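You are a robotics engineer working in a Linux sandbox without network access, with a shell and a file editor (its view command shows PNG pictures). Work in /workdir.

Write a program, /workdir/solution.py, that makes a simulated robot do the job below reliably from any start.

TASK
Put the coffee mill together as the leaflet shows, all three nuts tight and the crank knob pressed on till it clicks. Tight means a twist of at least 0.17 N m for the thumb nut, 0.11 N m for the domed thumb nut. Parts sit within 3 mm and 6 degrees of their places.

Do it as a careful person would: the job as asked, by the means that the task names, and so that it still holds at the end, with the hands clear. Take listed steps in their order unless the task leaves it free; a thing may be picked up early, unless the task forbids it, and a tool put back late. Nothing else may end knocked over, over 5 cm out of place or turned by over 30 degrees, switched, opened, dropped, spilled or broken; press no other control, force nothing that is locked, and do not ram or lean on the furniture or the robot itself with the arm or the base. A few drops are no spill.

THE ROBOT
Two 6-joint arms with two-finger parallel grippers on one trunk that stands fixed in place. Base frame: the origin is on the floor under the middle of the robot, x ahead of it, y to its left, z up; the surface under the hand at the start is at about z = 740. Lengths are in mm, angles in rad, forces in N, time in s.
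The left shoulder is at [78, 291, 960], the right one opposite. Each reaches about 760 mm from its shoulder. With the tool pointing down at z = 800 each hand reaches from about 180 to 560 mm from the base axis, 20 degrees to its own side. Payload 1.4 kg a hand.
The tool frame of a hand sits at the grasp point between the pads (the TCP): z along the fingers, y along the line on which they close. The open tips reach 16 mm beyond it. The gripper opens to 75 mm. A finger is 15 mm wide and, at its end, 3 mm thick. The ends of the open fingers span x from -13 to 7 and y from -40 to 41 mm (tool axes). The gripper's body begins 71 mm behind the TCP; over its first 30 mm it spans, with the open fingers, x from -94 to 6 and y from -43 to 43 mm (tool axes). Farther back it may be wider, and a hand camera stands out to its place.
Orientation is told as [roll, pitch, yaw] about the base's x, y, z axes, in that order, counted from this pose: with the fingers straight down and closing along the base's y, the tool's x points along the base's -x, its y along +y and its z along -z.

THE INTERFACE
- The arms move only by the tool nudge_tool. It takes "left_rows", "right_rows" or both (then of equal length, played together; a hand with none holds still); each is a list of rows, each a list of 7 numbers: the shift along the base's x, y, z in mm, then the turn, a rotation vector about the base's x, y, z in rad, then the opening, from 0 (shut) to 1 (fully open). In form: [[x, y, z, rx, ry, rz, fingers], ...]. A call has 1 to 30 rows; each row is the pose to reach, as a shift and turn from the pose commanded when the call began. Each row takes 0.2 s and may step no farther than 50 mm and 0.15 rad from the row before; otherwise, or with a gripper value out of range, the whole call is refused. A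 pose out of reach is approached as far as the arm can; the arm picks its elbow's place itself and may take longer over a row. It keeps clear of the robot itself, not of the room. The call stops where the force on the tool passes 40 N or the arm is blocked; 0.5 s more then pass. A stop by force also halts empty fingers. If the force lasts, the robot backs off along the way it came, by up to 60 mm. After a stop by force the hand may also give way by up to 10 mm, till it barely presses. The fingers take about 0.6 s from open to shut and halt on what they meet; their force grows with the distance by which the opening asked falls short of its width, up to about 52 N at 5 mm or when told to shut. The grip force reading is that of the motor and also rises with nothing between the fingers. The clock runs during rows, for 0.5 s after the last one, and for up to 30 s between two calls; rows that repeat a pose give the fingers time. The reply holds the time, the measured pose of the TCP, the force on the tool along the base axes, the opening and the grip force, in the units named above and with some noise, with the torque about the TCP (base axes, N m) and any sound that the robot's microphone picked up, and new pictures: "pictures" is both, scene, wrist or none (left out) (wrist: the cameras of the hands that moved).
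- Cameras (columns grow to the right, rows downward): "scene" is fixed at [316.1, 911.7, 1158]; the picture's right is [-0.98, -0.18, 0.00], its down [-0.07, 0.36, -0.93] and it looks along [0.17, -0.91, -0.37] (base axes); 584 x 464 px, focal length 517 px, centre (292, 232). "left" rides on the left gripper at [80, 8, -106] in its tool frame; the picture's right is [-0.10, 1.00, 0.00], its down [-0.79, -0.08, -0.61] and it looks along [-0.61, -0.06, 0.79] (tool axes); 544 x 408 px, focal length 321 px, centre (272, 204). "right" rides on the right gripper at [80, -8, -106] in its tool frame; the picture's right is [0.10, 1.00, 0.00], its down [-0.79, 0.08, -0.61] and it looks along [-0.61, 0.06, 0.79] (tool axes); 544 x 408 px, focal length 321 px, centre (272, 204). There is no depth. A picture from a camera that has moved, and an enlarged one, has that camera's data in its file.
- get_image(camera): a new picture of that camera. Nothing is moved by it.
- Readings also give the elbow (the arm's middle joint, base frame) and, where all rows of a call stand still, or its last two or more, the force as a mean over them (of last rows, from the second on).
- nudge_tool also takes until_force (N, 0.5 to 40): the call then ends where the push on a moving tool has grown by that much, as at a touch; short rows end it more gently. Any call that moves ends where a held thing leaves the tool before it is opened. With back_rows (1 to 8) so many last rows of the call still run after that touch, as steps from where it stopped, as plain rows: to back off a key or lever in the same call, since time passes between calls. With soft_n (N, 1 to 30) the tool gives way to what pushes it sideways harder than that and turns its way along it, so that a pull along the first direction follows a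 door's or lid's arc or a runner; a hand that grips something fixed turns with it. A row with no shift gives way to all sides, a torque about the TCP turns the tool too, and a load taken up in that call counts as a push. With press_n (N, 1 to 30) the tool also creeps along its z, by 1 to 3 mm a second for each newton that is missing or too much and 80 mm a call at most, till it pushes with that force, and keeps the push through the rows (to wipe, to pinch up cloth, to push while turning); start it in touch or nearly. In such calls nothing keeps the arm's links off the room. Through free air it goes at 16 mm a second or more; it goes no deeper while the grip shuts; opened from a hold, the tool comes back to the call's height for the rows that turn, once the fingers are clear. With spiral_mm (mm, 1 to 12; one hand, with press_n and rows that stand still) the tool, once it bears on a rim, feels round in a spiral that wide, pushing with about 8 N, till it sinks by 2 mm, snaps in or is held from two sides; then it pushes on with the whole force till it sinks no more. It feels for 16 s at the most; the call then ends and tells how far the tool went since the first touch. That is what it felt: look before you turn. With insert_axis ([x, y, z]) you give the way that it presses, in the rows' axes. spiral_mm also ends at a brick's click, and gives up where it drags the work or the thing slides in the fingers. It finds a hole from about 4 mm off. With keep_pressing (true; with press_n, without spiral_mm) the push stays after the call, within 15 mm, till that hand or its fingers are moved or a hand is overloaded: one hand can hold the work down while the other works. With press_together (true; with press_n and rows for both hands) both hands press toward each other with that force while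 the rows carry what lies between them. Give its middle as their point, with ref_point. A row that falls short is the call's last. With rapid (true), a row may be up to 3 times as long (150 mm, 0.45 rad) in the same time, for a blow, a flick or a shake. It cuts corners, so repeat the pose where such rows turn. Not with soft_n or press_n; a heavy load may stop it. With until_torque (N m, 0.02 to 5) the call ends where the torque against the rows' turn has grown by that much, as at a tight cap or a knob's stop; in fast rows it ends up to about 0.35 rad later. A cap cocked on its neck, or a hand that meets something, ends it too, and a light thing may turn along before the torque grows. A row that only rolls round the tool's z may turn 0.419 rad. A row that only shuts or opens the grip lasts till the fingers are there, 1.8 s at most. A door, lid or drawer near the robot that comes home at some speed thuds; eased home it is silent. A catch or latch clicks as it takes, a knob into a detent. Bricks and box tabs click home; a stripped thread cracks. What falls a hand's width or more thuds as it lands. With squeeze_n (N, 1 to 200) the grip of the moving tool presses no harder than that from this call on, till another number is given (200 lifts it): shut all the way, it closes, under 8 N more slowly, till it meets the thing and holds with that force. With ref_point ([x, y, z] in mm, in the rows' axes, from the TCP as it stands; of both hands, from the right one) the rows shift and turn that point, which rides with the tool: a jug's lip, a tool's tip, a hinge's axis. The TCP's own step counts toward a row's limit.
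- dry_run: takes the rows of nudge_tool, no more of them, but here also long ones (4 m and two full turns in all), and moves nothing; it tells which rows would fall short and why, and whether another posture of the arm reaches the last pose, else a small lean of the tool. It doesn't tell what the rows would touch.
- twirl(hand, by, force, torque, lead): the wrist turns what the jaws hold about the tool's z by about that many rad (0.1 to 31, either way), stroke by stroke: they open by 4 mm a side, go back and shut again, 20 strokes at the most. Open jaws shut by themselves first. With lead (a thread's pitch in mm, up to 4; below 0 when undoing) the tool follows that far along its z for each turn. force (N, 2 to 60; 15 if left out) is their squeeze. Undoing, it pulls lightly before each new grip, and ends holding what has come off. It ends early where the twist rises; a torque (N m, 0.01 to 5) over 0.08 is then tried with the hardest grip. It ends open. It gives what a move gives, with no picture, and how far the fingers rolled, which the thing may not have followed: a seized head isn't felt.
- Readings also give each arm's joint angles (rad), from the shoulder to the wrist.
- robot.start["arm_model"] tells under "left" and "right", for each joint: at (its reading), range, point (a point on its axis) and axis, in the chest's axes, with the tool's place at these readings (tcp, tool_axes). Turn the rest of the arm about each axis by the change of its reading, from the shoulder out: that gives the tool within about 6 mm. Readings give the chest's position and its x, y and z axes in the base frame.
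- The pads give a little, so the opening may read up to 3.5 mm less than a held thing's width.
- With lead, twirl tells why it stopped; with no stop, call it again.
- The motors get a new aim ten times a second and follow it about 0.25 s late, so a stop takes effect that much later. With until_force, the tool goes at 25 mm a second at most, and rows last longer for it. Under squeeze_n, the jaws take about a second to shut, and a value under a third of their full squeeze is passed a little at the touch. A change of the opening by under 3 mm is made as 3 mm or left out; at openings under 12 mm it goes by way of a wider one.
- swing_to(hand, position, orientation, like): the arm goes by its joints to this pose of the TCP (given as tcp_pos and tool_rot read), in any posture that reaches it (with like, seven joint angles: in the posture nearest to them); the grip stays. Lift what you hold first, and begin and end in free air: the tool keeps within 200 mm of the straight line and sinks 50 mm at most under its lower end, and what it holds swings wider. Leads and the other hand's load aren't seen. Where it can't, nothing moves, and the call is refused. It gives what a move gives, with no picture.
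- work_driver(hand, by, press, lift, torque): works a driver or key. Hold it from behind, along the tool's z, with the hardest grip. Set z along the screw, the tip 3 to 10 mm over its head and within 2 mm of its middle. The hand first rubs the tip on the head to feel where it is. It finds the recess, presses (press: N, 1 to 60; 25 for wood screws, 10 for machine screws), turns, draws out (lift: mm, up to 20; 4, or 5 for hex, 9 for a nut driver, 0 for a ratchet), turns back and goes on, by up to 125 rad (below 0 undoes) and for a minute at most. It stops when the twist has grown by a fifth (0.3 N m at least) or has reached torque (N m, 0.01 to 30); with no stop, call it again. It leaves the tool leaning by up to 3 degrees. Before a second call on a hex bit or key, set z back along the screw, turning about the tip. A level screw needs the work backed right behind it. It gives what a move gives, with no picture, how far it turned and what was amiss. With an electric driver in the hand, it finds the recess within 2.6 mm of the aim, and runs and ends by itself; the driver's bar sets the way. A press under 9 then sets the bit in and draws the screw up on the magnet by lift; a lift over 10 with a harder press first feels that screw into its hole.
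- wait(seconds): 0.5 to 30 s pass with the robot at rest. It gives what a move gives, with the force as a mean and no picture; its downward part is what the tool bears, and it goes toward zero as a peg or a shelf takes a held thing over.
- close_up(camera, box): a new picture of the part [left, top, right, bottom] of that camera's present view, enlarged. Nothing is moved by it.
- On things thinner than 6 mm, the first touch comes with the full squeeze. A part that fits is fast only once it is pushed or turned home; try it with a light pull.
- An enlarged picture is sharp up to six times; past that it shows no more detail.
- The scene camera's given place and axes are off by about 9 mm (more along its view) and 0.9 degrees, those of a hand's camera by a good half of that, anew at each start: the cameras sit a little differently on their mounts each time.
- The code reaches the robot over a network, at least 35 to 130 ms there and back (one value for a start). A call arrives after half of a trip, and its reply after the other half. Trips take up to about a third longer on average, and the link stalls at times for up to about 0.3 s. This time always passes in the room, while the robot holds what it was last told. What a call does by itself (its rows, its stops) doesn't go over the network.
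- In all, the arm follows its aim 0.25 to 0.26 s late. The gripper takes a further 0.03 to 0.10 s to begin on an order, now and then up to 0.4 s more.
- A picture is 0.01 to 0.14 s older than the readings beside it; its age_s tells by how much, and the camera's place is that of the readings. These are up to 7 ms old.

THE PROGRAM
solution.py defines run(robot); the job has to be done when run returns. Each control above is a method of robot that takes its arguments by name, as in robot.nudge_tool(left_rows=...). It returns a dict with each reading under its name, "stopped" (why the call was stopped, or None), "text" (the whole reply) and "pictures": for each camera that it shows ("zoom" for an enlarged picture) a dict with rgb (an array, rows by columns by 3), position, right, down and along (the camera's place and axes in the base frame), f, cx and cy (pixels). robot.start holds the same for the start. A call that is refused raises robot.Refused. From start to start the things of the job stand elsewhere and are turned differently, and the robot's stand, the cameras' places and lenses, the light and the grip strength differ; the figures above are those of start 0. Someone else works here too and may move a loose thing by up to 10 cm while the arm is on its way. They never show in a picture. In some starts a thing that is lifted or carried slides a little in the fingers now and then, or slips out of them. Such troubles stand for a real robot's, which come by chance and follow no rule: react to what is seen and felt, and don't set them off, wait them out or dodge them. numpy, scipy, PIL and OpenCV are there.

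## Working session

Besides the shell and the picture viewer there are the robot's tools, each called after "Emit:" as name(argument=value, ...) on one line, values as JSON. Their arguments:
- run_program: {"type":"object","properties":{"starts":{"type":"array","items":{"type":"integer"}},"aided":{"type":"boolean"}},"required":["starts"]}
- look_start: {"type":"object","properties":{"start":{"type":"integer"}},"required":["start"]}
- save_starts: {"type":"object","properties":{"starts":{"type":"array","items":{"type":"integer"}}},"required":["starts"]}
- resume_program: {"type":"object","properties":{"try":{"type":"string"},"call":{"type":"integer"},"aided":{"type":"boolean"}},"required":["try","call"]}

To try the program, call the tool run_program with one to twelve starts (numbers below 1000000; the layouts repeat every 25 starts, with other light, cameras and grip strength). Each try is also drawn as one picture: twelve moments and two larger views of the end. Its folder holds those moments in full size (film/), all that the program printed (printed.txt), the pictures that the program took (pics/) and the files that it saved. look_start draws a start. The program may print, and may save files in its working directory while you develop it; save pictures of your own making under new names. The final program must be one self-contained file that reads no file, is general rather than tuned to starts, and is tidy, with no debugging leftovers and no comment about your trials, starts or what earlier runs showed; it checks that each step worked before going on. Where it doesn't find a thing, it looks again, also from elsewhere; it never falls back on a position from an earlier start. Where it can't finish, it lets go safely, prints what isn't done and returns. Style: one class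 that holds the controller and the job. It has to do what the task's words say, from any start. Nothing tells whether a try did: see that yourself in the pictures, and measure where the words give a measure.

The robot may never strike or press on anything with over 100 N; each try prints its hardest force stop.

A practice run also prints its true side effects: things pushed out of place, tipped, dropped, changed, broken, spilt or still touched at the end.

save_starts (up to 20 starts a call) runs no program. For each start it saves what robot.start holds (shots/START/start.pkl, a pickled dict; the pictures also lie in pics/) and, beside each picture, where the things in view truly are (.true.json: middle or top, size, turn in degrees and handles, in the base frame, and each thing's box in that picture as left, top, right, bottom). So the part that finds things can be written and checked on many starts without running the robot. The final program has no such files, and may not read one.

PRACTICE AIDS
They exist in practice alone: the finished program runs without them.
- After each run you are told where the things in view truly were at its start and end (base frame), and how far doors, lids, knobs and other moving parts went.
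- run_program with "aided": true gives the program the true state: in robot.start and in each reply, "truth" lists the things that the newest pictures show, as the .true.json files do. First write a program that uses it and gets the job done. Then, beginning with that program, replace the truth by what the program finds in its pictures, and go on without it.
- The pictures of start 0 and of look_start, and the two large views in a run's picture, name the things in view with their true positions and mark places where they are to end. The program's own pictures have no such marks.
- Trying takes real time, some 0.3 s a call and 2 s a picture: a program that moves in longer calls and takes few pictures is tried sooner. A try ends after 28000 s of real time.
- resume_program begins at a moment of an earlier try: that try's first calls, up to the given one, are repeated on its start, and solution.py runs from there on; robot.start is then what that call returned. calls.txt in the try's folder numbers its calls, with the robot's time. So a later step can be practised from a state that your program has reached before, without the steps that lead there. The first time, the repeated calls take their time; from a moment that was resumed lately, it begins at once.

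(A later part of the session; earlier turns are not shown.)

```bash
cd /workdir; cat src/g_carry.py
```

```text
    # ------------------------------------------------------------ choosing grasps and places

    def ease(self, arm, pose, opening, cloud):
        """How well a pose of the hand suits the arm, keeps off the cloud and sees the table; -inf if it will not do."""
        angles, room = self.solve(arm, pose)
        low, spot, eye = pose[2, 3] < 850, np.r_[pose[:2, 3], TABLE + 5], carry(pose, arm.mount[:3, 3])
        blind = low and behind_platform(spot, eye)
        if room < 0.03 + 0.04 * self.caution or blind and self.caution > 0.3:
            return -math.inf
        gap = self.clearance(arm, pose, opening, cloud)
        if gap < 1 + 3 * self.caution:
            return -math.inf
        return min(gap, 12) + 20 * min(room, 0.3) - abs(angles[5]) - 6 * (blind or low and crosses(spot, eye, cloud))

    def judge(self, thing, cloud):
        """A function that rates each arm with each grasp for a list of the thing's poses, on top of earlier ratings."""
        grasps, known = GRIPS[thing.kind].grasps, {}

        def worst(arm, grasp, poses):
            least = math.inf
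            for pose in poses:
                hand = pose @ grasp.pose
                key = arm.side, (hand.round(2) + 0.0).tobytes()
                if key not in known:
                    known[key] = self.ease(arm, hand, grasp.opening, cloud)
                least = min(least, known[key])
                if least == -math.inf:
                    break
            return least - grasp.handicap / 2

        def rate(poses, earlier=0.0):
            ratings = np.zeros((2, len(grasps))) + earlier
            for side, index in zip(*np.nonzero(ratings > -math.inf)):
                ratings[side, index] += worst(self.arms[side], grasps[index], poses)
            return ratings

        return rate

    def choose(self, scores):
        """The index of the best score, or None; after setbacks, good scores take turns."""
        scores = np.asarray(scores)
        scores = scores + self.dice.normal(size=scores.shape) * (min(self.setbacks, 2) + 5 * (1 - self.caution))
        return np.unravel_index(scores.argmax(), scores.shape) if scores.max() > -math.inf else None

    def foreseen(self, name, site):
        """Points on all that will be about when a part is due, if the case stands at the site by then."""
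        earlier = [self.things[other] for other in list(FITTINGS)[:list(FITTINGS).index(name)]]
        return np.concatenate([self.cloud(self.things[name], *earlier)]
                              + [carry(site @ FITTINGS[other.name].seat, other.shape.skin) for other in earlier])

    def prospects(self, thing, site):
        """The ratings for taking a part when it is due, and those for then fitting it in each of its turns."""
        judge = self.judge(thing, self.foreseen(thing.name, site))
        taking = judge(lift_from(upright(thing.pose)))
        return taking, np.array([judge(way, taking) for way in ways_in(thing.name, site)])

    def giving(self, thing, site, cloud):
        """The ratings for fitting a part, by one of its good grasps, to a case at the site."""
        judge, good = self.judge(thing, cloud), np.where(GRIPS[thing.kind].good, 0, -math.inf)
        return np.max([judge(way, good) for way in ways_in(thing.name, site)], 0)

    def site_for(self, thing):
        """Where the case will stand when the part is due."""
        return self.sites.get('dock' if thing.name == 'drawer' else 'site', upright(self.things['case'].pose))

    def free_places(self, thing):
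        """For each of the free spots out of the case's way, the handiest first, a thing's poses there."""
        shape, tree = thing.shape, cKDTree(self.cloud(thing)[:, :2])
        turns = np.array([turn(2, yaw) @ shift(*-shape.middle[:2]) for yaw in FITTINGS['case'].turns])
        spots = level_grid(WHOLE_TABLE, TABLE, 12).reshape(-1, 3)
        inner = min((shape.high - shape.low)[:2]) / 2
        spots = spots[(self.on_bench(spots) > 0) & (tree.query(spots[:, :2])[0] > inner + 12)]
        rims = spots[:, None, None] + [carry(pose, shape.outline) for pose in turns]
        gaps = np.where((self.on_bench(rims) > -25) & (rims[..., 0] > 182) & (rims[..., 0] < self.back - 10),
                        tree.query(rims[..., :2])[0], 0)
        for name, zone in (('dock', DOCK_ZONE[:1] if thing.name == 'drawer' else DOCK_ZONE), ('site', SITE_ZONE)):
            if name in self.sites and not (name == 'site' and thing.name == 'drawer'):
                gaps[in_zone(zone, self.sites[name], rims, 4)] = 0
        gaps = gaps.min(2)
        reach = np.linalg.norm((spots - self.arms[0].foot[:3, 3])[:, :2], axis=1)
        costs = (np.maximum(reach - 400, 0) + 0.3 * np.linalg.norm(spots - thing.pose[:3, 3], axis=1)
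                 - 4 * np.minimum(gaps.max(1), 45))
        kept, roomy = [], gaps > 7 + 7 * self.caution
        for index in np.argsort(costs):
            if roomy[index].any() and all(length(spots[index] - spot) > 30 for spot in kept):
                kept.append(spots[index])
                yield shift(*spots[index]) @ turns[roomy[index]]

    def on_bench(self, points):
        """How far inside the stretch of table that the parts were found on the points lie."""
        return -(points[..., :2] @ self.bench[:, :2].T + self.bench[:, 2]).max(-1)

    def easiest(self, arm, ways, opening, cloud):
        """The index of the best of several ways, each a list of hand poses; early ones are preferred."""
        index = self.choose([min(self.ease(arm, pose, opening, cloud) for pose in way) - 0.25 * rank
                             for rank, way in enumerate(ways)])
        return index and index[0]

    # ------------------------------------------------------------ carrying

    def holding(self, arm, pose):
        """The hand's pose that puts the held thing at this one."""
        return pose @ inverse(arm.grasp)

    def withdraw(self, arm):
        """Leave a tight place by the way that was noted on going in."""
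        if arm.retreat is not None:
            retreat, arm.retreat = arm.retreat, None
            self.go(arm, retreat, 8)

    def grips(self, arm, width):
        return max(1.5, width - 6) < arm.opening < width + 4

    def vantage(self, arm, thing, hover, opening):
        """The hand's pose over a thing, turned about it as far as is needed for the camera to see it."""
        middle, cloud = standing(*thing.pose[:3, 3]), self.cloud()
        for angle, height in itertools.product((0, 30, -30, 60, -60, 90, -90, 135, -135, 180), (0, 50)):
            pose = raised(middle @ turn(2, angle * DEG) @ inverse(middle) @ hover, height)
            if ((angle == height == 0 or self.ease(arm, pose, opening, cloud) > -math.inf)
                    and len(self.showing(arm, thing, pose, opening)[1].pixels) > 35):
                return pose
        return hover

    def pick(self, arm, thing, grasp):
        hover = raised(upright(thing.pose) @ grasp.pose, 45)
        vantage = self.vantage(arm, thing, hover, grasp.opening)
        self.park(self.other(arm))
        self.travel(arm, vantage, grasp.opening)
        self.review(arm)
        self.locate(arm, thing)
        if thing.kind in ('hopper', 'crank') and thing.host is None:
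            self.check_turn(arm, thing)
        pose = upright(thing.pose)
        goal = raised(pose @ grasp.pose, 0 if thing.host else max(0.0, 0.5 - GRIPS[thing.kind].tip))
        if not np.allclose(vantage, hover):
            self.travel(arm, raised(goal, 45))
        arm.retreat = raised(goal, 45)
        self.go(arm, raised(goal, 20), 8)
        self.arrive(arm, goal)
        self.grip(arm, 0, squeeze_n=8)
        self.grip(arm, 0, squeeze_n=200)
        if not self.grips(arm, grasp.width):
            self.grip(arm, grasp.opening)
            raise Setback(f'the fingers missed the {thing.name}')
        arm.held, arm.grip, arm.origin = thing, grasp, (pose, thing.host)
        arm.grasp = inverse(self.hand(arm)) @ pose
        arm.retreat = shift(max(0.0, 180 - carry(pose, thing.shape.outline)[:, 0].min())) @ arm.retreat
        self.bear(arm, sum(WEIGHTS.get(member.kind, 0.1) for member in self.family(thing)))
        self.withdraw(arm)
        self.sight_held(arm)

    def let_go(self, arm, pose, host=None, lift=45):
        """Open the fingers on a thing that now stands at this pose, and lift the hand off it."""
        self.bear(arm, 0.0)
        thing, arm.held, arm.retreat = arm.held, None, raised(self.hand(arm), lift)
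        self.put(thing, pose, host)
        self.grip(arm, arm.grip.opening)
        self.withdraw(arm)

    def set_down(self, arm, pose, host=None):
        thing = arm.held
        self.travel(arm, self.holding(arm, raised(pose, 40)))
        with contextlib.suppress(Setback):
            self.sight_held(arm)
        arm.retreat = self.hand(arm)
        if thing.kind != 'spindle':
            self.go(arm, self.holding(arm, raised(pose, 8)), 8)
            self.go(arm, self.holding(arm, raised(pose, -4 if thing.kind == 'case' else -2)), 3, touching=True)
        elif not self.lower(arm, pose, 0.0):
            raise Setback('the spindle does not go back into its block')
        self.let_go(arm, pose, host)
        if len(self.showing(arm, thing, self.hand(arm), arm.opening)[1].pixels) > 35:
            self.locate(arm, thing)

    def plan_relay(self, thing):
        """The arm, the grasp and a free spot from which a part can then be fitted with a steep hand; or None."""
        rule, site = GRIPS[thing.kind], self.site_for(thing)
        cloud = self.foreseen(thing.name, site)
        now, later = self.judge(thing, self.cloud(thing)), self.judge(thing, cloud)
        taking, onward = now(lift_from(upright(thing.pose))), self.giving(thing, site, cloud)
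        options = []
        for tried, poses in enumerate(self.free_places(thing)):
            if len(options) == 4 or options and tried > 10:
                break
            if any(scores.max() > -math.inf and length((poses[0] - arm.foot)[:2, 3]) < 620
                   for arm, scores in zip(self.arms, taking)):
                seconds = [later(lift_from(pose), onward).max() for pose in poses]
                scores = np.array([now(lift_from(pose), taking + second) for pose, second in zip(poses, seconds)])
                index = self.choose(scores)
                if index:
                    options.append((scores[index] - 1.5 * len(options), poses[index[0]], *index[1:]))
        if options:
            _, pose, side, grasp = max(options, key=lambda option: option[0])
            return self.arms[side], rule.grasps[grasp], pose

    def relay(self, thing):
        plan = self.plan_relay(thing)
        if plan is None:
            raise DeadEnd(f'neither hand can take the {thing.name} to a free spot')
        arm, grasp, pose = plan
        self.pick(arm, thing, grasp)
        self.set_down(arm, pose)

    def fetch(self, thing):
        """Pick a part up so that it can be fitted; returns the arm and the part's turn on its seat."""
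        rule = GRIPS[thing.kind]
        for relayed in (False, True):
            scores = self.prospects(thing, upright(self.things['case'].pose))[1] - awkwardness(thing.name)
            if relayed or thing.host or self.setbacks % 2 or scores[..., rule.good].max() > -math.inf:
                index = self.choose(scores)
                if index:
                    self.pick(self.arms[index[1]], thing, rule.grasps[index[2]])
                    return self.arms[index[1]], FITTINGS[thing.name].turns[index[0]]
            if relayed or thing.host:
                raise DeadEnd(f'neither hand can take the {thing.name} to its seat')
            self.relay(thing)

    # ------------------------------------------------------------ standing the case where both hands can work

    def in_the_way(self, pose, zone):
        return [thing for thing in self.loose() if thing.name != 'case'
                and in_zone(zone, pose, carry(thing.pose, thing.shape.outline)).any()]

    def movable(self):
        """The names of the loose parts that a hand can take as things are."""
        return {thing.name for thing in self.loose() if thing.kind in GRIPS
                and self.judge(thing, self.cloud(thing))(lift_from(upright(thing.pose))).max() > -math.inf}

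    def rank_places(self, places, zone, movable, cleared=()):
        """Of the (cost, pose) places, those that the case could get, by their cost with the clearing added."""
        ranked = []
        for cost, pose in places:
            if pose is self.things['case'].pose or (self.on_bench(pose[:3, 3]) > 25
                                                    and carry(pose, SHAPES['case'].outline)[:, 0].max() < self.back):
                things = self.in_the_way(pose, zone)
                if zone is DOCK_ZONE:
                    things = [thing for thing in things
                              if thing.name != 'drawer' or thing in self.in_the_way(pose, zone[:1])]
                if all(thing.name in movable for thing in things):
                    cost += sum(0.7 + (thing.shape.reach / 45) ** 2 for thing in things if thing.name not in cleared)
                    ranked.append((cost + 0.3 * self.setbacks * self.dice.random(), pose))
        return [upright(pose) for _, pose in sorted(ranked, key=lambda place: place[0])]

    def case_move(self, start, goal, zone):
        """The ratings for carrying the case between two poses, once the zone at the goal is cleared."""
        case = self.things['case']
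        if self.same_place(start, goal):
            return np.zeros(1)
        judge = self.judge(case, self.cloud(case, *self.in_the_way(goal, zone)))
        return judge([raised(start, 60), raised(start, 5), raised(goal, 60), raised(goal, 5)])

    def same_place(self, a, b):
        return length((a - b)[:2, 3]) < 6 and abs(wrapped(yaw_of(a) - yaw_of(b))) < 3 * DEG

    def site_flaws(self, site, movable, enough):
        """How many steps could not be done with the case at the site; the count stops once it is enough."""
        case, seat = self.things['case'], FITTINGS['drawer'].seat
        cloud = np.r_[self.cloud(*self.parts()), carry(site, case.shape.skin)]
        end = crank_end(site @ FITTINGS['crank'].seat @ turn(1, 6 * DEG))
        flaws = 2 * sum(self.easiest(self.arms[1], [[end @ pose, end @ pose @ shift(z=-50)] for pose in poses],
                                     opening, cloud) is None for poses, opening in ((CRANK_CAGES, 50), (KNOB_PINCHES, 70)))
        flaws += (0.5 if self.drawer_gap() < DRAWER_SHUT else 9) * (self.push_for(site @ seat, np.eye(4), cloud) is None)
        flaws += self.giving(self.things['crank'], site, cloud).max() == -math.inf
        if flaws < enough and self.things['drawer'].host:
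            flaws += 9 * (self.case_move(upright(case.pose), site, SITE_ZONE).max() == -math.inf)
        for thing in self.parts():
            if flaws < enough and thing.name not in movable | {'case', 'drawer'} and not thing.lost:
                taking, giving = self.prospects(thing, site)
                flaws += (giving if thing.host else taking).max() == -math.inf
        return flaws

    def choose_site(self, movable):
        """A pose for the case at which the left hand reaches the spindle's top and the right hand the crank."""
        case = self.things['case']

        def strain(pose):
            left, right = (length((pose - arm.foot)[:2, 3]) for arm in self.arms)
            return max((left - 335) / 42, (right - 520) / 60, abs(wrapped(yaw_of(pose) + 110 * DEG)) / 0.55, 0)

        poses = [standing(x, y, TABLE, yaw * DEG) for x in range(320, 441, 12) for y in range(50, 221, 12)
                 for yaw in range(-134, -85, 8)]
        places = [(strain(pose) ** 2 + (pose is not case.pose), pose) for pose in poses + [case.pose]
                  if strain(pose) < 1]
        tried, best, least = [], None, 9
        for site in self.rank_places(places, SITE_ZONE, movable):
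            if least and len(tried) < 25 and all(
                    length(twist_between(site, other) * (1, 1, 1, 0, 0, 120)) > 25 for other in tried):
                tried.append(site)
                flaws = self.site_flaws(site, movable, least)
                if flaws < least:
                    best, least = site, flaws
        if best is None:
            raise DeadEnd('there is no place for the case that both hands reach')
        return best

    def choose_dock(self, site, movable):
        """A pose for the case, on its way to the site, at which the drawer can be put in."""
        case, drawer = self.things['case'], self.things['drawer']
        places = [(0, case.pose), (0.2, site)] + [
            (1.2 + length((x, y)) / 200, standing(*near[:2, 3] + (x, y), TABLE, yaw * DEG))
            for near in (case.pose, site) for x in range(-60, 61, 20) for y in range(-60, 61, 20)
            for yaw in range(0, 360, 15)]
        cleared = {thing.name for thing in self.in_the_way(site, SITE_ZONE)} - {'drawer'}
        for dock in self.rank_places(places, DOCK_ZONE, movable, cleared):
            cloud = np.r_[self.cloud(case, drawer, *self.in_the_way(dock, DOCK_ZONE)), carry(dock, case.shape.skin)]
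            if (self.giving(drawer, dock, cloud).max() > -math.inf
                    and self.push_for(dock @ FITTINGS['drawer'].seat, DRAWER_END, cloud)
                    and self.case_move(upright(case.pose), dock, DOCK_ZONE).max() > -math.inf
                    and self.case_move(dock, site, SITE_ZONE).max() > -math.inf and self.drawer_reaches(dock, site)):
                return dock
        raise DeadEnd('there is no place for the case with room for the drawer')

    def drawer_reaches(self, dock, site):
        """Whether the drawer can be brought to a case at the dock, if need be by way of a free spot."""
        case, drawer = self.things['case'], self.things['drawer']
        self.sites = {'site': site, 'dock': dock}
        if drawer in self.in_the_way(dock, DOCK_ZONE[:1]):
            return self.plan_relay(drawer) is not None
        now, case.pose = case.pose, dock
        reaches = (self.prospects(drawer, dock)[1][..., GRIPS['drawer'].good].max() > -math.inf
                   or self.plan_relay(drawer) is not None)
        case.pose = now
        return reaches

    def stand_case(self, goal, zone, things):
        """Put the given things out of the way, and the case at the goal."""
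        case = self.things['case']
        for thing in things:
            self.relay(thing)
        if not self.same_place(case.pose, goal):
            index = self.choose(self.case_move(upright(case.pose), goal, zone))
            if index is None:
                raise DeadEnd('neither hand can carry the case')
            self.pick(self.arms[index[0]], case, GRIPS['case'].grasps[index[1]])
            self.set_down(self.arms[index[0]], goal)

    def dock_case(self):
        movable = self.movable()
        site = self.choose_site(movable)
        dock = self.choose_dock(site, movable)
        under = self.in_the_way(dock, DOCK_ZONE[:1])
        self.stand_case(dock, DOCK_ZONE, [thing for thing in self.in_the_way(dock, DOCK_ZONE)
                                          if thing.name != 'drawer' or thing in under])

    def settle_case(self):
        """Stand the case at its site, having moved the parts that would be under it or hard to get at."""
        movable = self.movable()
        site = self.choose_site(movable)
        self.sites = {'site': site}
        near = self.in_the_way(site, SITE_ZONE)
        self.stand_case(site, SITE_ZONE, [
            thing for thing in self.loose() if thing in near or thing.name in movable - {'case'}
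            and self.judge(thing, self.foreseen(thing.name, site))(lift_from(upright(thing.pose))).max() == -math.inf])
        self.sites = {}
```

```bash
cd /workdir; cat src/h_fit.py
```

```text
    # ------------------------------------------------------------ the drawer

    def put_drawer_in(self):
        """Rest a corner on the sill, lead it in and against the jamb, straighten the drawer, and push it on loosely."""
        case, drawer, seat = self.things['case'], self.things['drawer'], FITTINGS['drawer'].seat
        self.dock_case()
        arm, _ = self.fetch(drawer)

        def at(depth, aside=0.0, yaw=0.0, height=-1.5):
            return self.holding(arm, case.pose @ seat @ drawer_at(depth, aside, yaw, height))

        self.travel(arm, at(0, height=45))
        for side in (1, -1, 1):
            self.sight_held(arm)
            self.locate(arm, case)
            arm.retreat = at(-4, height=8)
            self.go(arm, at(7.5, -3 * side, 7 * side, 9), 6)
            for depth, aside, yaw, height in ((7.5, -3, 7, -1.5), (14.5, -3, 7, -1.5), (14.5, 3, 7, -1.5),
                                              (15.5, 2.5, 0, -1.5), (42, 0, 0, 0)):
                self.go(arm, at(depth, aside * side, yaw * side, height), 2, touching=True)
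            self.locate(arm, case, 30)
            arm.retreat = at(-4, height=8)
            depth = self.offset(arm, case.pose @ seat @ DRAWER_START)[1]
            if depth > 27:
                self.bear(arm, 0.0)
                self.go(arm, at(depth, height=-4), 4, opening=arm.grip.width + 8, touching=True, rest=3)
                self.go(arm, at(depth + 25, height=1), 3, touching=True)
                self.go(arm, at((DRAWER_END - DRAWER_START)[1, 3] + 8, height=2), 3, touching=True)
                self.go(arm, at((DRAWER_END - DRAWER_START)[1, 3], height=2), 3, touching=True)
                self.let_go(arm, case.pose @ seat @ DRAWER_END, case)
                self.sight_drawer(arm)
                return
            self.withdraw(arm)
        raise Setback('the drawer does not go into the case')

    def sight_drawer(self, arm):
        """See where the case is, and how far the drawer stands out of it."""
        case, drawer, seat = self.things['case'], self.things['drawer'], FITTINGS['drawer'].seat
        pose = self.sight(arm, case, 30)
        if pose is not None:
            self.put(case, pose)
        pose = self.sight_among(arm, drawer, [case.pose @ seat @ drawn_out(gap) for gap in range(0, 81, 4)],
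                                (1, 3, 1, 0.02, 0.005, 0.015))
        if pose is not None:
            self.put(drawer, case.pose @ seat @ drawn_out(max(0.0, -(inverse(case.pose @ seat) @ pose)[1, 3])), case)
        self.locate(arm, case, 30)
        return self.drawer_gap()

    def drawer_gap(self):
        drawer = self.things['drawer']
        return (FITTINGS['drawer'].seat - drawer.seat)[1, 3] if drawer.host else 0.0

    def push_for(self, home, start, cloud):
        """The arm and the pose of its fingers that best push the drawer from `start` to its home, or None."""
        ways = [[place @ shift(*DRAWER_KNOB) @ pose for place in (raised(home @ start @ shift(y=-12), 45),
                                                                  home @ start @ shift(y=-12), home)]
                for pose in DRAWER_PUSHES]
        for arm in self.arms:
            index = self.easiest(arm, ways, 0, cloud)
            if index is not None:
                return arm, DRAWER_PUSHES[index]

    def shut_drawer(self):
        """Push the drawer home by its knob, unless it shows shut."""
        case, drawer, seat = self.things['case'], self.things['drawer'], FITTINGS['drawer'].seat
        gap = self.drawer_gap()
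        push = self.push_for(upright(case.pose) @ seat, shift(y=-gap), self.cloud(drawer))
        if push is None:
            self.look_down(case, DRAWER_VIEWS)
            if self.sight_drawer(self.arms[0]) < DRAWER_SHUT:
                return
            raise DeadEnd('neither hand can push the drawer')
        arm, pose = push

        def at(gap):
            return shift(*carry(case.pose @ seat, carry(drawn_out(gap), DRAWER_KNOB))) @ turn(2, yaw_of(case.pose)) @ pose

        self.park(self.other(arm))
        self.travel(arm, raised(at(gap + 12), 45), 0)
        for pushes in range(3):
            gap = self.sight_drawer(arm)
            if gap < (DRAWER_SHUT if pushes else DRAWER_SHUT / 2):
                return
            self.travel(arm, raised(at(gap + 12), 40))
            arm.retreat = raised(at(gap + 12), 45)
            self.go(arm, at(gap + 12), 6)
            self.follow(arm, [raised(at(out), 1) for out in np.arange(gap + 10, -8, -2.5)], touching=True, rest=2)
            self.put(drawer, case.pose @ seat, case)
            self.go(arm, at(12), 4)
            arm.retreat = raised(at(12), 45)
            self.withdraw(arm)
        raise Setback('the drawer does not shut')

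    # ------------------------------------------------------------ setting a part on its seat

    def sight_mill(self, arm, thing):
        """The pose of the case or of a fitted part, as close looks from the case upward show it."""
        if thing.host is None:
            self.locate(arm, thing)
            return thing.pose
        base = self.sight_mill(arm, thing.host)
        if thing.kind == 'crank':
            pose = self.sight_crank(arm, base)
            if pose is None:
                raise Setback('the crank does not show')
            return pose
        pose = self.sight(arm, thing, 5)
        if pose is None:
            return thing.pose
        if not self.things['crank'].host:
            self.put(thing, thing.host.pose @ standing(*thing.seat[:3, 3], yaw_of(inverse(thing.host.pose) @ pose)), thing.host)
        return pose

    def sight_crank(self, arm, spindle):
        """The crank's pose, or None: see how it has swung, with the spindle, and how it droops."""
        crank = self.things['crank']
        hub, droop = spindle @ shift(*crank.seat[:3, 3]), turn(1, (4.5 if self.things['dome'].done else 9) * DEG)
        for sweep in (np.arange(-18, 19, 3), np.arange(21, 340, 3)):
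            pose = self.sight_among(arm, crank, [hub @ turn(2, yaw_of(crank.seat) + angle * DEG) @ droop for angle in sweep],
                                    (1.5, 1.5, 1.5, 0.03, 0.02, 0.04))
            if pose is not None:
                self.put(crank.host, crank.host.pose @ turn(2, yaw_of(pose) - yaw_of(crank.pose)), crank.host.host)
                self.put(crank, crank.host.pose @ standing(*crank.seat[:3, 3], yaw_of(crank.seat))
                         @ turn(1, np.clip(-pose[2, 0], 0, 0.18)), crank.host)
                return pose

    def look_down(self, thing, views):
        """Bring the empty left hand over the mill, to the best of the poses in the thing's frame."""
        left, right = self.arms
        index = self.easiest(left, [[upright(thing.pose) @ view] for view in views], 70, self.cloud())
        self.park(right)
        self.travel(left, upright(thing.pose) @ views[index or 0], 70)

    def offset(self, arm, pose):
        """Where the held thing is, in the frame of a pose."""
        return (inverse(pose) @ self.hand(arm) @ arm.grasp)[:3, 3]

    def slide_on(self, arm, mouth, way, tilt):
        """Set the held part tilted on its peg, slide it till the hole catches, and stand it up; tells if it sank."""
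        def at(height, along, share=1.0):
            lean = Rotation.from_rotvec(np.cross(way, (0, 0, tilt * share))).as_matrix()
            return self.holding(arm, mouth @ placed(way * along + (0, 0, height), lean))

        self.go(arm, at(10, -5), 6)
        self.go(arm, at(3, -3), 3)
        for above, height in ((3, -2), (-2, -4), (-4, -6)):
            self.follow(arm, [at((above + height) / 2, -3), at(height, -3)], touching=True)
            top = self.offset(arm, mouth)[2]
            if top > height + 1.2:
                break
        for near, far in ((-3, 5), (5, 10), (10, 15)):
            self.follow(arm, [at(height, along) for along in np.linspace(near, far, 6)[1:]], touching=True)
            place = self.offset(arm, mouth)
            if place @ way > 0.5 or place[2] < top - 1.5:
                break
        caught = place @ way + 3
        self.follow(arm, [at(height - 2 * share, far + (caught - far) * share, 1 - share)
                          for share in np.linspace(0, 1, 8)[1:]], touching=True)
        self.follow(arm, [at(height - 2 - 2 * share, caught - 4 * share, 0) for share in (1 / 3, 2 / 3, 1)],
                    touching=True)
        return self.offset(arm, mouth)[2] < np.clip(top, -1.5, 1) - 2.5

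    def enter(self, arm, mouth, trial):
        """Start the held part on its host, if need be by sliding it on; tells whether that may have worked."""
        tilt = FITTINGS[arm.held.name].tilt or (10 * DEG if trial and arm.held.kind != 'spindle' else 0)
        way = np.r_[STUDS[0][1], -STUDS[0][0], 0] if arm.held.kind == 'hopper' else inverse(arm.grasp)[:3, 1] * (1, 1, 0)
        mouth = mouth @ shift(*np.cross(way, (0, 0, (0, 0, 1.5, -1.5, 3, -3)[trial])) / length(way))
        cloud = self.cloud(arm.held)
        for sign in ((1, -1), (-1, 1))[trial % 2] if tilt else ():
            way = sign * way / length(way)
            leaning = mouth @ placed((0, 0, 0), Rotation.from_rotvec(np.cross(way, (0, 0, tilt))).as_matrix())
            if all(self.clearance(arm, self.holding(arm, raised(leaning, height)), arm.opening, cloud) > 2
                   for height in (0, 10)):
                return self.slide_on(arm, mouth, way, tilt)
            way = sign * way
        self.go(arm, self.holding(arm, mouth @ shift(z=4)), 4)
        return True

    def lower(self, arm, goal, twist):
        """Lower the held part to the goal, circling and twisting it where it sticks; tells if it got there."""
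        def height():
            return self.offset(arm, goal)[2]

        before = math.inf
        while 2 < height() < before - 2:
            before = height()
            aim = max(-2, before - 9)
            self.go(arm, self.holding(arm, goal @ shift(z=aim)), 3, touching=True)
            for radius in (2, 3.5):
                if height() > max(aim + 3.5, 2):
                    press = min(aim + 3, height() - 4)
                    self.follow(arm, [self.holding(arm, goal @ standing(
                        radius * math.cos(angle), radius * math.sin(angle), press, twist * math.sin(0.62 * angle)))
                        for angle in np.arange(12) * 1.12] + [self.holding(arm, goal @ shift(z=press))], touching=True)
        place = self.offset(arm, goal)
        return place[2] < (9 if arm.held.kind == 'spindle' else 3.5) and length(place[:2]) < 4.5

    def unshifted(self, arm):
        """Whether a part that has been lowered over its peg still lies in the fingers as it did."""
        if arm.held.kind in ('ring', 'spindle', 'hopper'):
            return True
        pose = self.sight(arm, arm.held, 4, (2, 2, 2, 0.04, 0.04, 0.04))
        return pose is not None and length((pose - arm.held.pose)[:3, 3]) < 5

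    def caught(self, arm):
        """Whether the held nut has started on its thread: then it does not follow a light pull."""
        start = self.hand(arm)
        self.go(arm, raised(start, 9), 3, touching=True, rest=2)
        if self.hand(arm)[2, 3] > start[2, 3] + 3.5:
            return False
        self.go(arm, start, 3, touching=True)
        return True

    def fit(self, thing):
        """Fetch a part, set it on its seat, and see that it is there."""
        rule = FITTINGS[thing.name]
        host = self.things[rule.host]
        seat = inverse(FITTINGS[rule.host].seat) @ rule.seat
        if thing.kind == 'hopper':
            self.look_down(host, CASE_VIEWS)
            self.locate(self.arms[0], host)
        arm, spin = self.fetch(thing)
        self.travel(arm, self.holding(arm, host.pose @ seat @ standing(0, 0, rule.over + HOVER, spin)))
        way_out = self.hand(arm)
        if rule.over > rule.mouth:
            self.go(arm, raised(way_out, rule.mouth - rule.over), 10)
        for trial in range(6):
            arm.retreat = way_out
            self.sight_held(arm)
            goal = self.sight_mill(arm, host) @ seat @ turn(2, spin)
            arm.retreat = self.holding(arm, goal @ shift(z=rule.mouth + HOVER))
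            twist = {'crank': 0.1 + 0.1 * trial, 'hopper': 0.015}.get(thing.kind, 0.0)
            if (self.enter(arm, goal @ shift(z=rule.mouth), trial) and self.lower(arm, goal @ shift(z=rule.rest), twist)
                    and (trial == 0 or self.unshifted(arm)) or rule.torque and self.caught(arm)):
                break
            self.withdraw(arm)
        else:
            arm.retreat = way_out
            raise Setback(f'the {thing.name} does not go on')
        thing.turned, thing.fitted = 0.0, True
        settled = shift(z=rule.rest) if rule.torque else turn(1, 8 * DEG) if thing.kind == 'crank' else np.eye(4)
        self.let_go(arm, host.pose @ seat @ settled, host, max(45, rule.over + HOVER - rule.rest))
        self.confirm(arm, thing)

    def rise(self, arm, thing):
        """How far above its supposed place a part shows on the mill; None if it does not show."""
        base = self.sight_mill(arm, thing.host)
        place = base @ thing.seat
        pose = self.sight(arm, thing, 4)
        if pose is None or length((pose - place)[:3, 3]) > 4.5:
            pose = self.sight_among(arm, thing, [raised(place, z) for z in np.arange(-6, FITTINGS[thing.name].mouth + 4, 3)],
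                                    (1.5, 1.5, 2, 0.05, 0.05, 0.05))
        if pose is None and thing.kind == 'crank':
            pose = self.sight_crank(arm, base)
        return None if pose is None else (pose - place)[2, 3]

    def confirm(self, arm, thing):
        """See that a part sits on the mill; one that has stuck on the way down will be fitted anew."""
        rise = self.rise(arm, thing)
        if rise is None or rise > 4.5:
            self.look_down(thing, PART_VIEWS)
            rise = self.rise(self.arms[0], thing)
        if rise is None:
            self.lose(thing)
            raise Setback(f'the {thing.name} does not show on the mill')
        if rise > 4.5:
            thing.done, thing.fitted = False, thing.turned > 0
            self.put(thing, raised(thing.pose, 0 if thing.fitted else rise), thing.host)
            raise Setback(f'the {thing.name} sits too high')

    # ------------------------------------------------------------ the nuts

    def free_arc(self, arm, pose, opening, cloud):
        """The widest range of yaws through which the open fingers can turn at a pose, to leave it upward at its end."""
        def free(yaw, height):
            hand = pose @ pinch(0, height, yaw)
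            return (self.solve(arm, hand)[1] > 0.04 + 0.06 * self.caution
                    and self.clearance(arm, hand, opening, cloud) > 1 + 2 * self.caution)

        yaws = math.atan2(*(pose - arm.foot)[1::-1, 3]) + np.arange(-2.2, 2.2, 0.05)
        runs = [list(run) for good, run in itertools.groupby(yaws, lambda yaw: free(yaw, 3) and free(yaw, 12)) if good]
        low, high = max([(run[0], yaw) for run in runs for yaw in run if free(yaw, 35)], key=np.ptp, default=(0, 0))
        if high - low < 0.3 + 0.25 * self.caution:
            raise DeadEnd('the hand has no room to turn')
        return low, high

    def tighten(self, thing):
        """Screw a nut tight with the left hand; for the domed one, the right hand keeps the crank from turning."""
        (left, right), rule, grip = self.arms, FITTINGS[thing.name], GRIPS[thing.kind]
        opening, seat = grip.width + 12, inverse(FITTINGS[rule.host].seat) @ rule.seat
        if thing.kind == 'dome':
            self.take_crank(CRANK_CAGES, 50)
            self.grip(right, 31)
        else:
            self.park(right)
        axis = thing.host.pose @ seat
        low, high = self.free_arc(left, standing(*carry(axis, (0, 0, grip.tip))), opening,
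                                  np.r_[self.cloud(thing), self.partner_cloud(left)])
        self.travel(left, raised(self.on_nut(thing, axis, high), 28), opening)
        axis = self.sight_mill(left, thing.host) @ seat
        try:
            self.arrive(left, self.on_nut(thing, axis, high))
            self.run_down(left, thing, axis, low, high)
        finally:
            left.retreat = raised(self.hand(left), 28)
        self.put(thing, thing.host.pose @ seat, thing.host)
        self.withdraw(left)
        if thing.kind == 'dome':
            self.grip(right, 50)
            self.withdraw(right)
        self.confirm(left, thing)

    def on_nut(self, thing, axis, yaw):
        """The hand's pose on a nut, which sinks as it is turned."""
        height = GRIPS[thing.kind].tip + FITTINGS[thing.name].rest * max(0, 1 - thing.turned / THREAD_TURNS)
        return standing(*carry(axis, (0, 0, height))) @ pinch(0, 0, yaw)

    def run_down(self, arm, thing, axis, low, high):
        """Run a nut down its thread by strokes between two yaws, and draw it tight with the hardest grip."""
        def arc(start, end, press=0.0):
            return [raised(self.on_nut(thing, axis, yaw), -press)
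                    for yaw in np.linspace(start, end, 2 + int(abs(end - start) / 0.25))[1:]]

        width, opening, torque = GRIPS[thing.kind].width, arm.asked, FITTINGS[thing.name].torque
        seated, limit = False, max(thing.turned + 2, THREAD_TURNS + 1.5)
        while not thing.done:
            hard = seated or thing.turned > limit
            self.grip(arm, 0, squeeze_n=200 if hard else 30)
            if not self.grips(arm, width):
                raise Setback(f'the {thing.name} is not between the fingers')
            yaw, end, enough = high, max(low, high - 0.7) if hard else low, torque if hard else 0.18
            while yaw > end and (yaw == high or arm.twist < enough):
                step = min(yaw - end, 0.04 if hard else max(0.6, (THREAD_TURNS - 0.8 - thing.turned) * 2 * math.pi))
                self.follow(arm, arc(yaw, yaw - step, 1.2), touching=True, rest=3 if hard else 2, rapid=True)
                yaw, thing.turned = yaw - step - 1e-9, thing.turned + step / (2 * math.pi)
            seated, thing.done = arm.twist > 0.18, hard and arm.twist >= enough
            self.grip(arm, opening)
            if hard and not seated and thing.turned > limit:
                raise Setback(f'the {thing.name} does not draw tight')
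            self.follow(arm, arc(yaw, high), rapid=True)

    # ------------------------------------------------------------ the crank and its knob

    def take_crank(self, poses, opening, swing=0.0):
        """Bring the right hand's open fingers round the crank's end from the side, so that they can swing it."""
        arm, crank = self.arms[1], self.things['crank']
        ends = [crank_end(crank.pose @ turn(2, angle)) for angle in (0, swing)]
        index = self.easiest(arm, [[end @ pose @ shift(z=back) for end in ends for back in (0, -50)] for pose in poses],
                             opening, np.r_[self.cloud(crank), self.partner_cloud(arm)])
        if index is None:
            raise DeadEnd('the right hand cannot reach the crank')
        self.travel(arm, ends[0] @ poses[index] @ shift(z=-50), opening)
        goal = crank_end(self.sight_mill(arm, crank)) @ poses[index]
        arm.retreat = goal @ shift(z=-50)
        self.go(arm, goal @ shift(z=-30), 8)
        self.go(arm, goal, 5)

    def ease_crank(self, swing):
        """Swing the pinched crank, raise it and the spindle upright, and let it sink gently on to its bearing."""
        arm, crank = self.arms[1], self.things['crank']
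        hub, hand = standing(*crank.pose[:3, 3]), self.hand(arm)
        shares = np.linspace(0, 1, 5 + int(abs(swing) / 0.04))[1:]
        swings = [hub @ turn(2, swing * share) @ inverse(hub) for share in shares]
        lift = upright(crank.pose)[:3, :3] @ (-4, 0, 9)
        self.follow(arm, [move @ shift(*lift * share) @ hand for move, share in zip(swings, shares)], touching=True)
        arm.retreat = raised(swings[-1] @ arm.retreat, 4)
        self.put(crank.host, swings[-1] @ crank.host.pose, crank.host.host)
        for opening in (45, 49, 53, 58, 70):
            self.grip(arm, opening)
        self.withdraw(arm)

    def press_knob(self):
        """Squeeze the knob and the crank together till they click, and point the crank as the leaflet shows."""
        left, right = self.arms
        case, crank, knob = (self.things[name] for name in ('case', 'crank', 'knob'))
        for _ in range(4):
            self.look_down(crank, CRANK_VIEWS)
            self.sight_mill(left, crank)
            error = wrapped(yaw_of(case.pose) - yaw_of(crank.pose))
            crank.done = abs(error) < 3 * DEG
            if knob.done and crank.done:
                return
            swing = np.clip(error, -0.35, 0.35) * 0.7 ** self.setbacks
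            self.park(left)
            self.take_crank(KNOB_PINCHES, 70, swing)
            for squeeze in (15, 25, 35, 200):
                knob.done |= 'snap' in (self.grip(right, 0, squeeze_n=squeeze).get('heard') or '')
                if knob.done:
                    break
            if right.opening < 30:
                raise Setback('the knob is not on the crank')
            self.ease_crank(swing)
        raise Setback('the crank does not stay pointed' if knob.done else 'the knob does not click')
```

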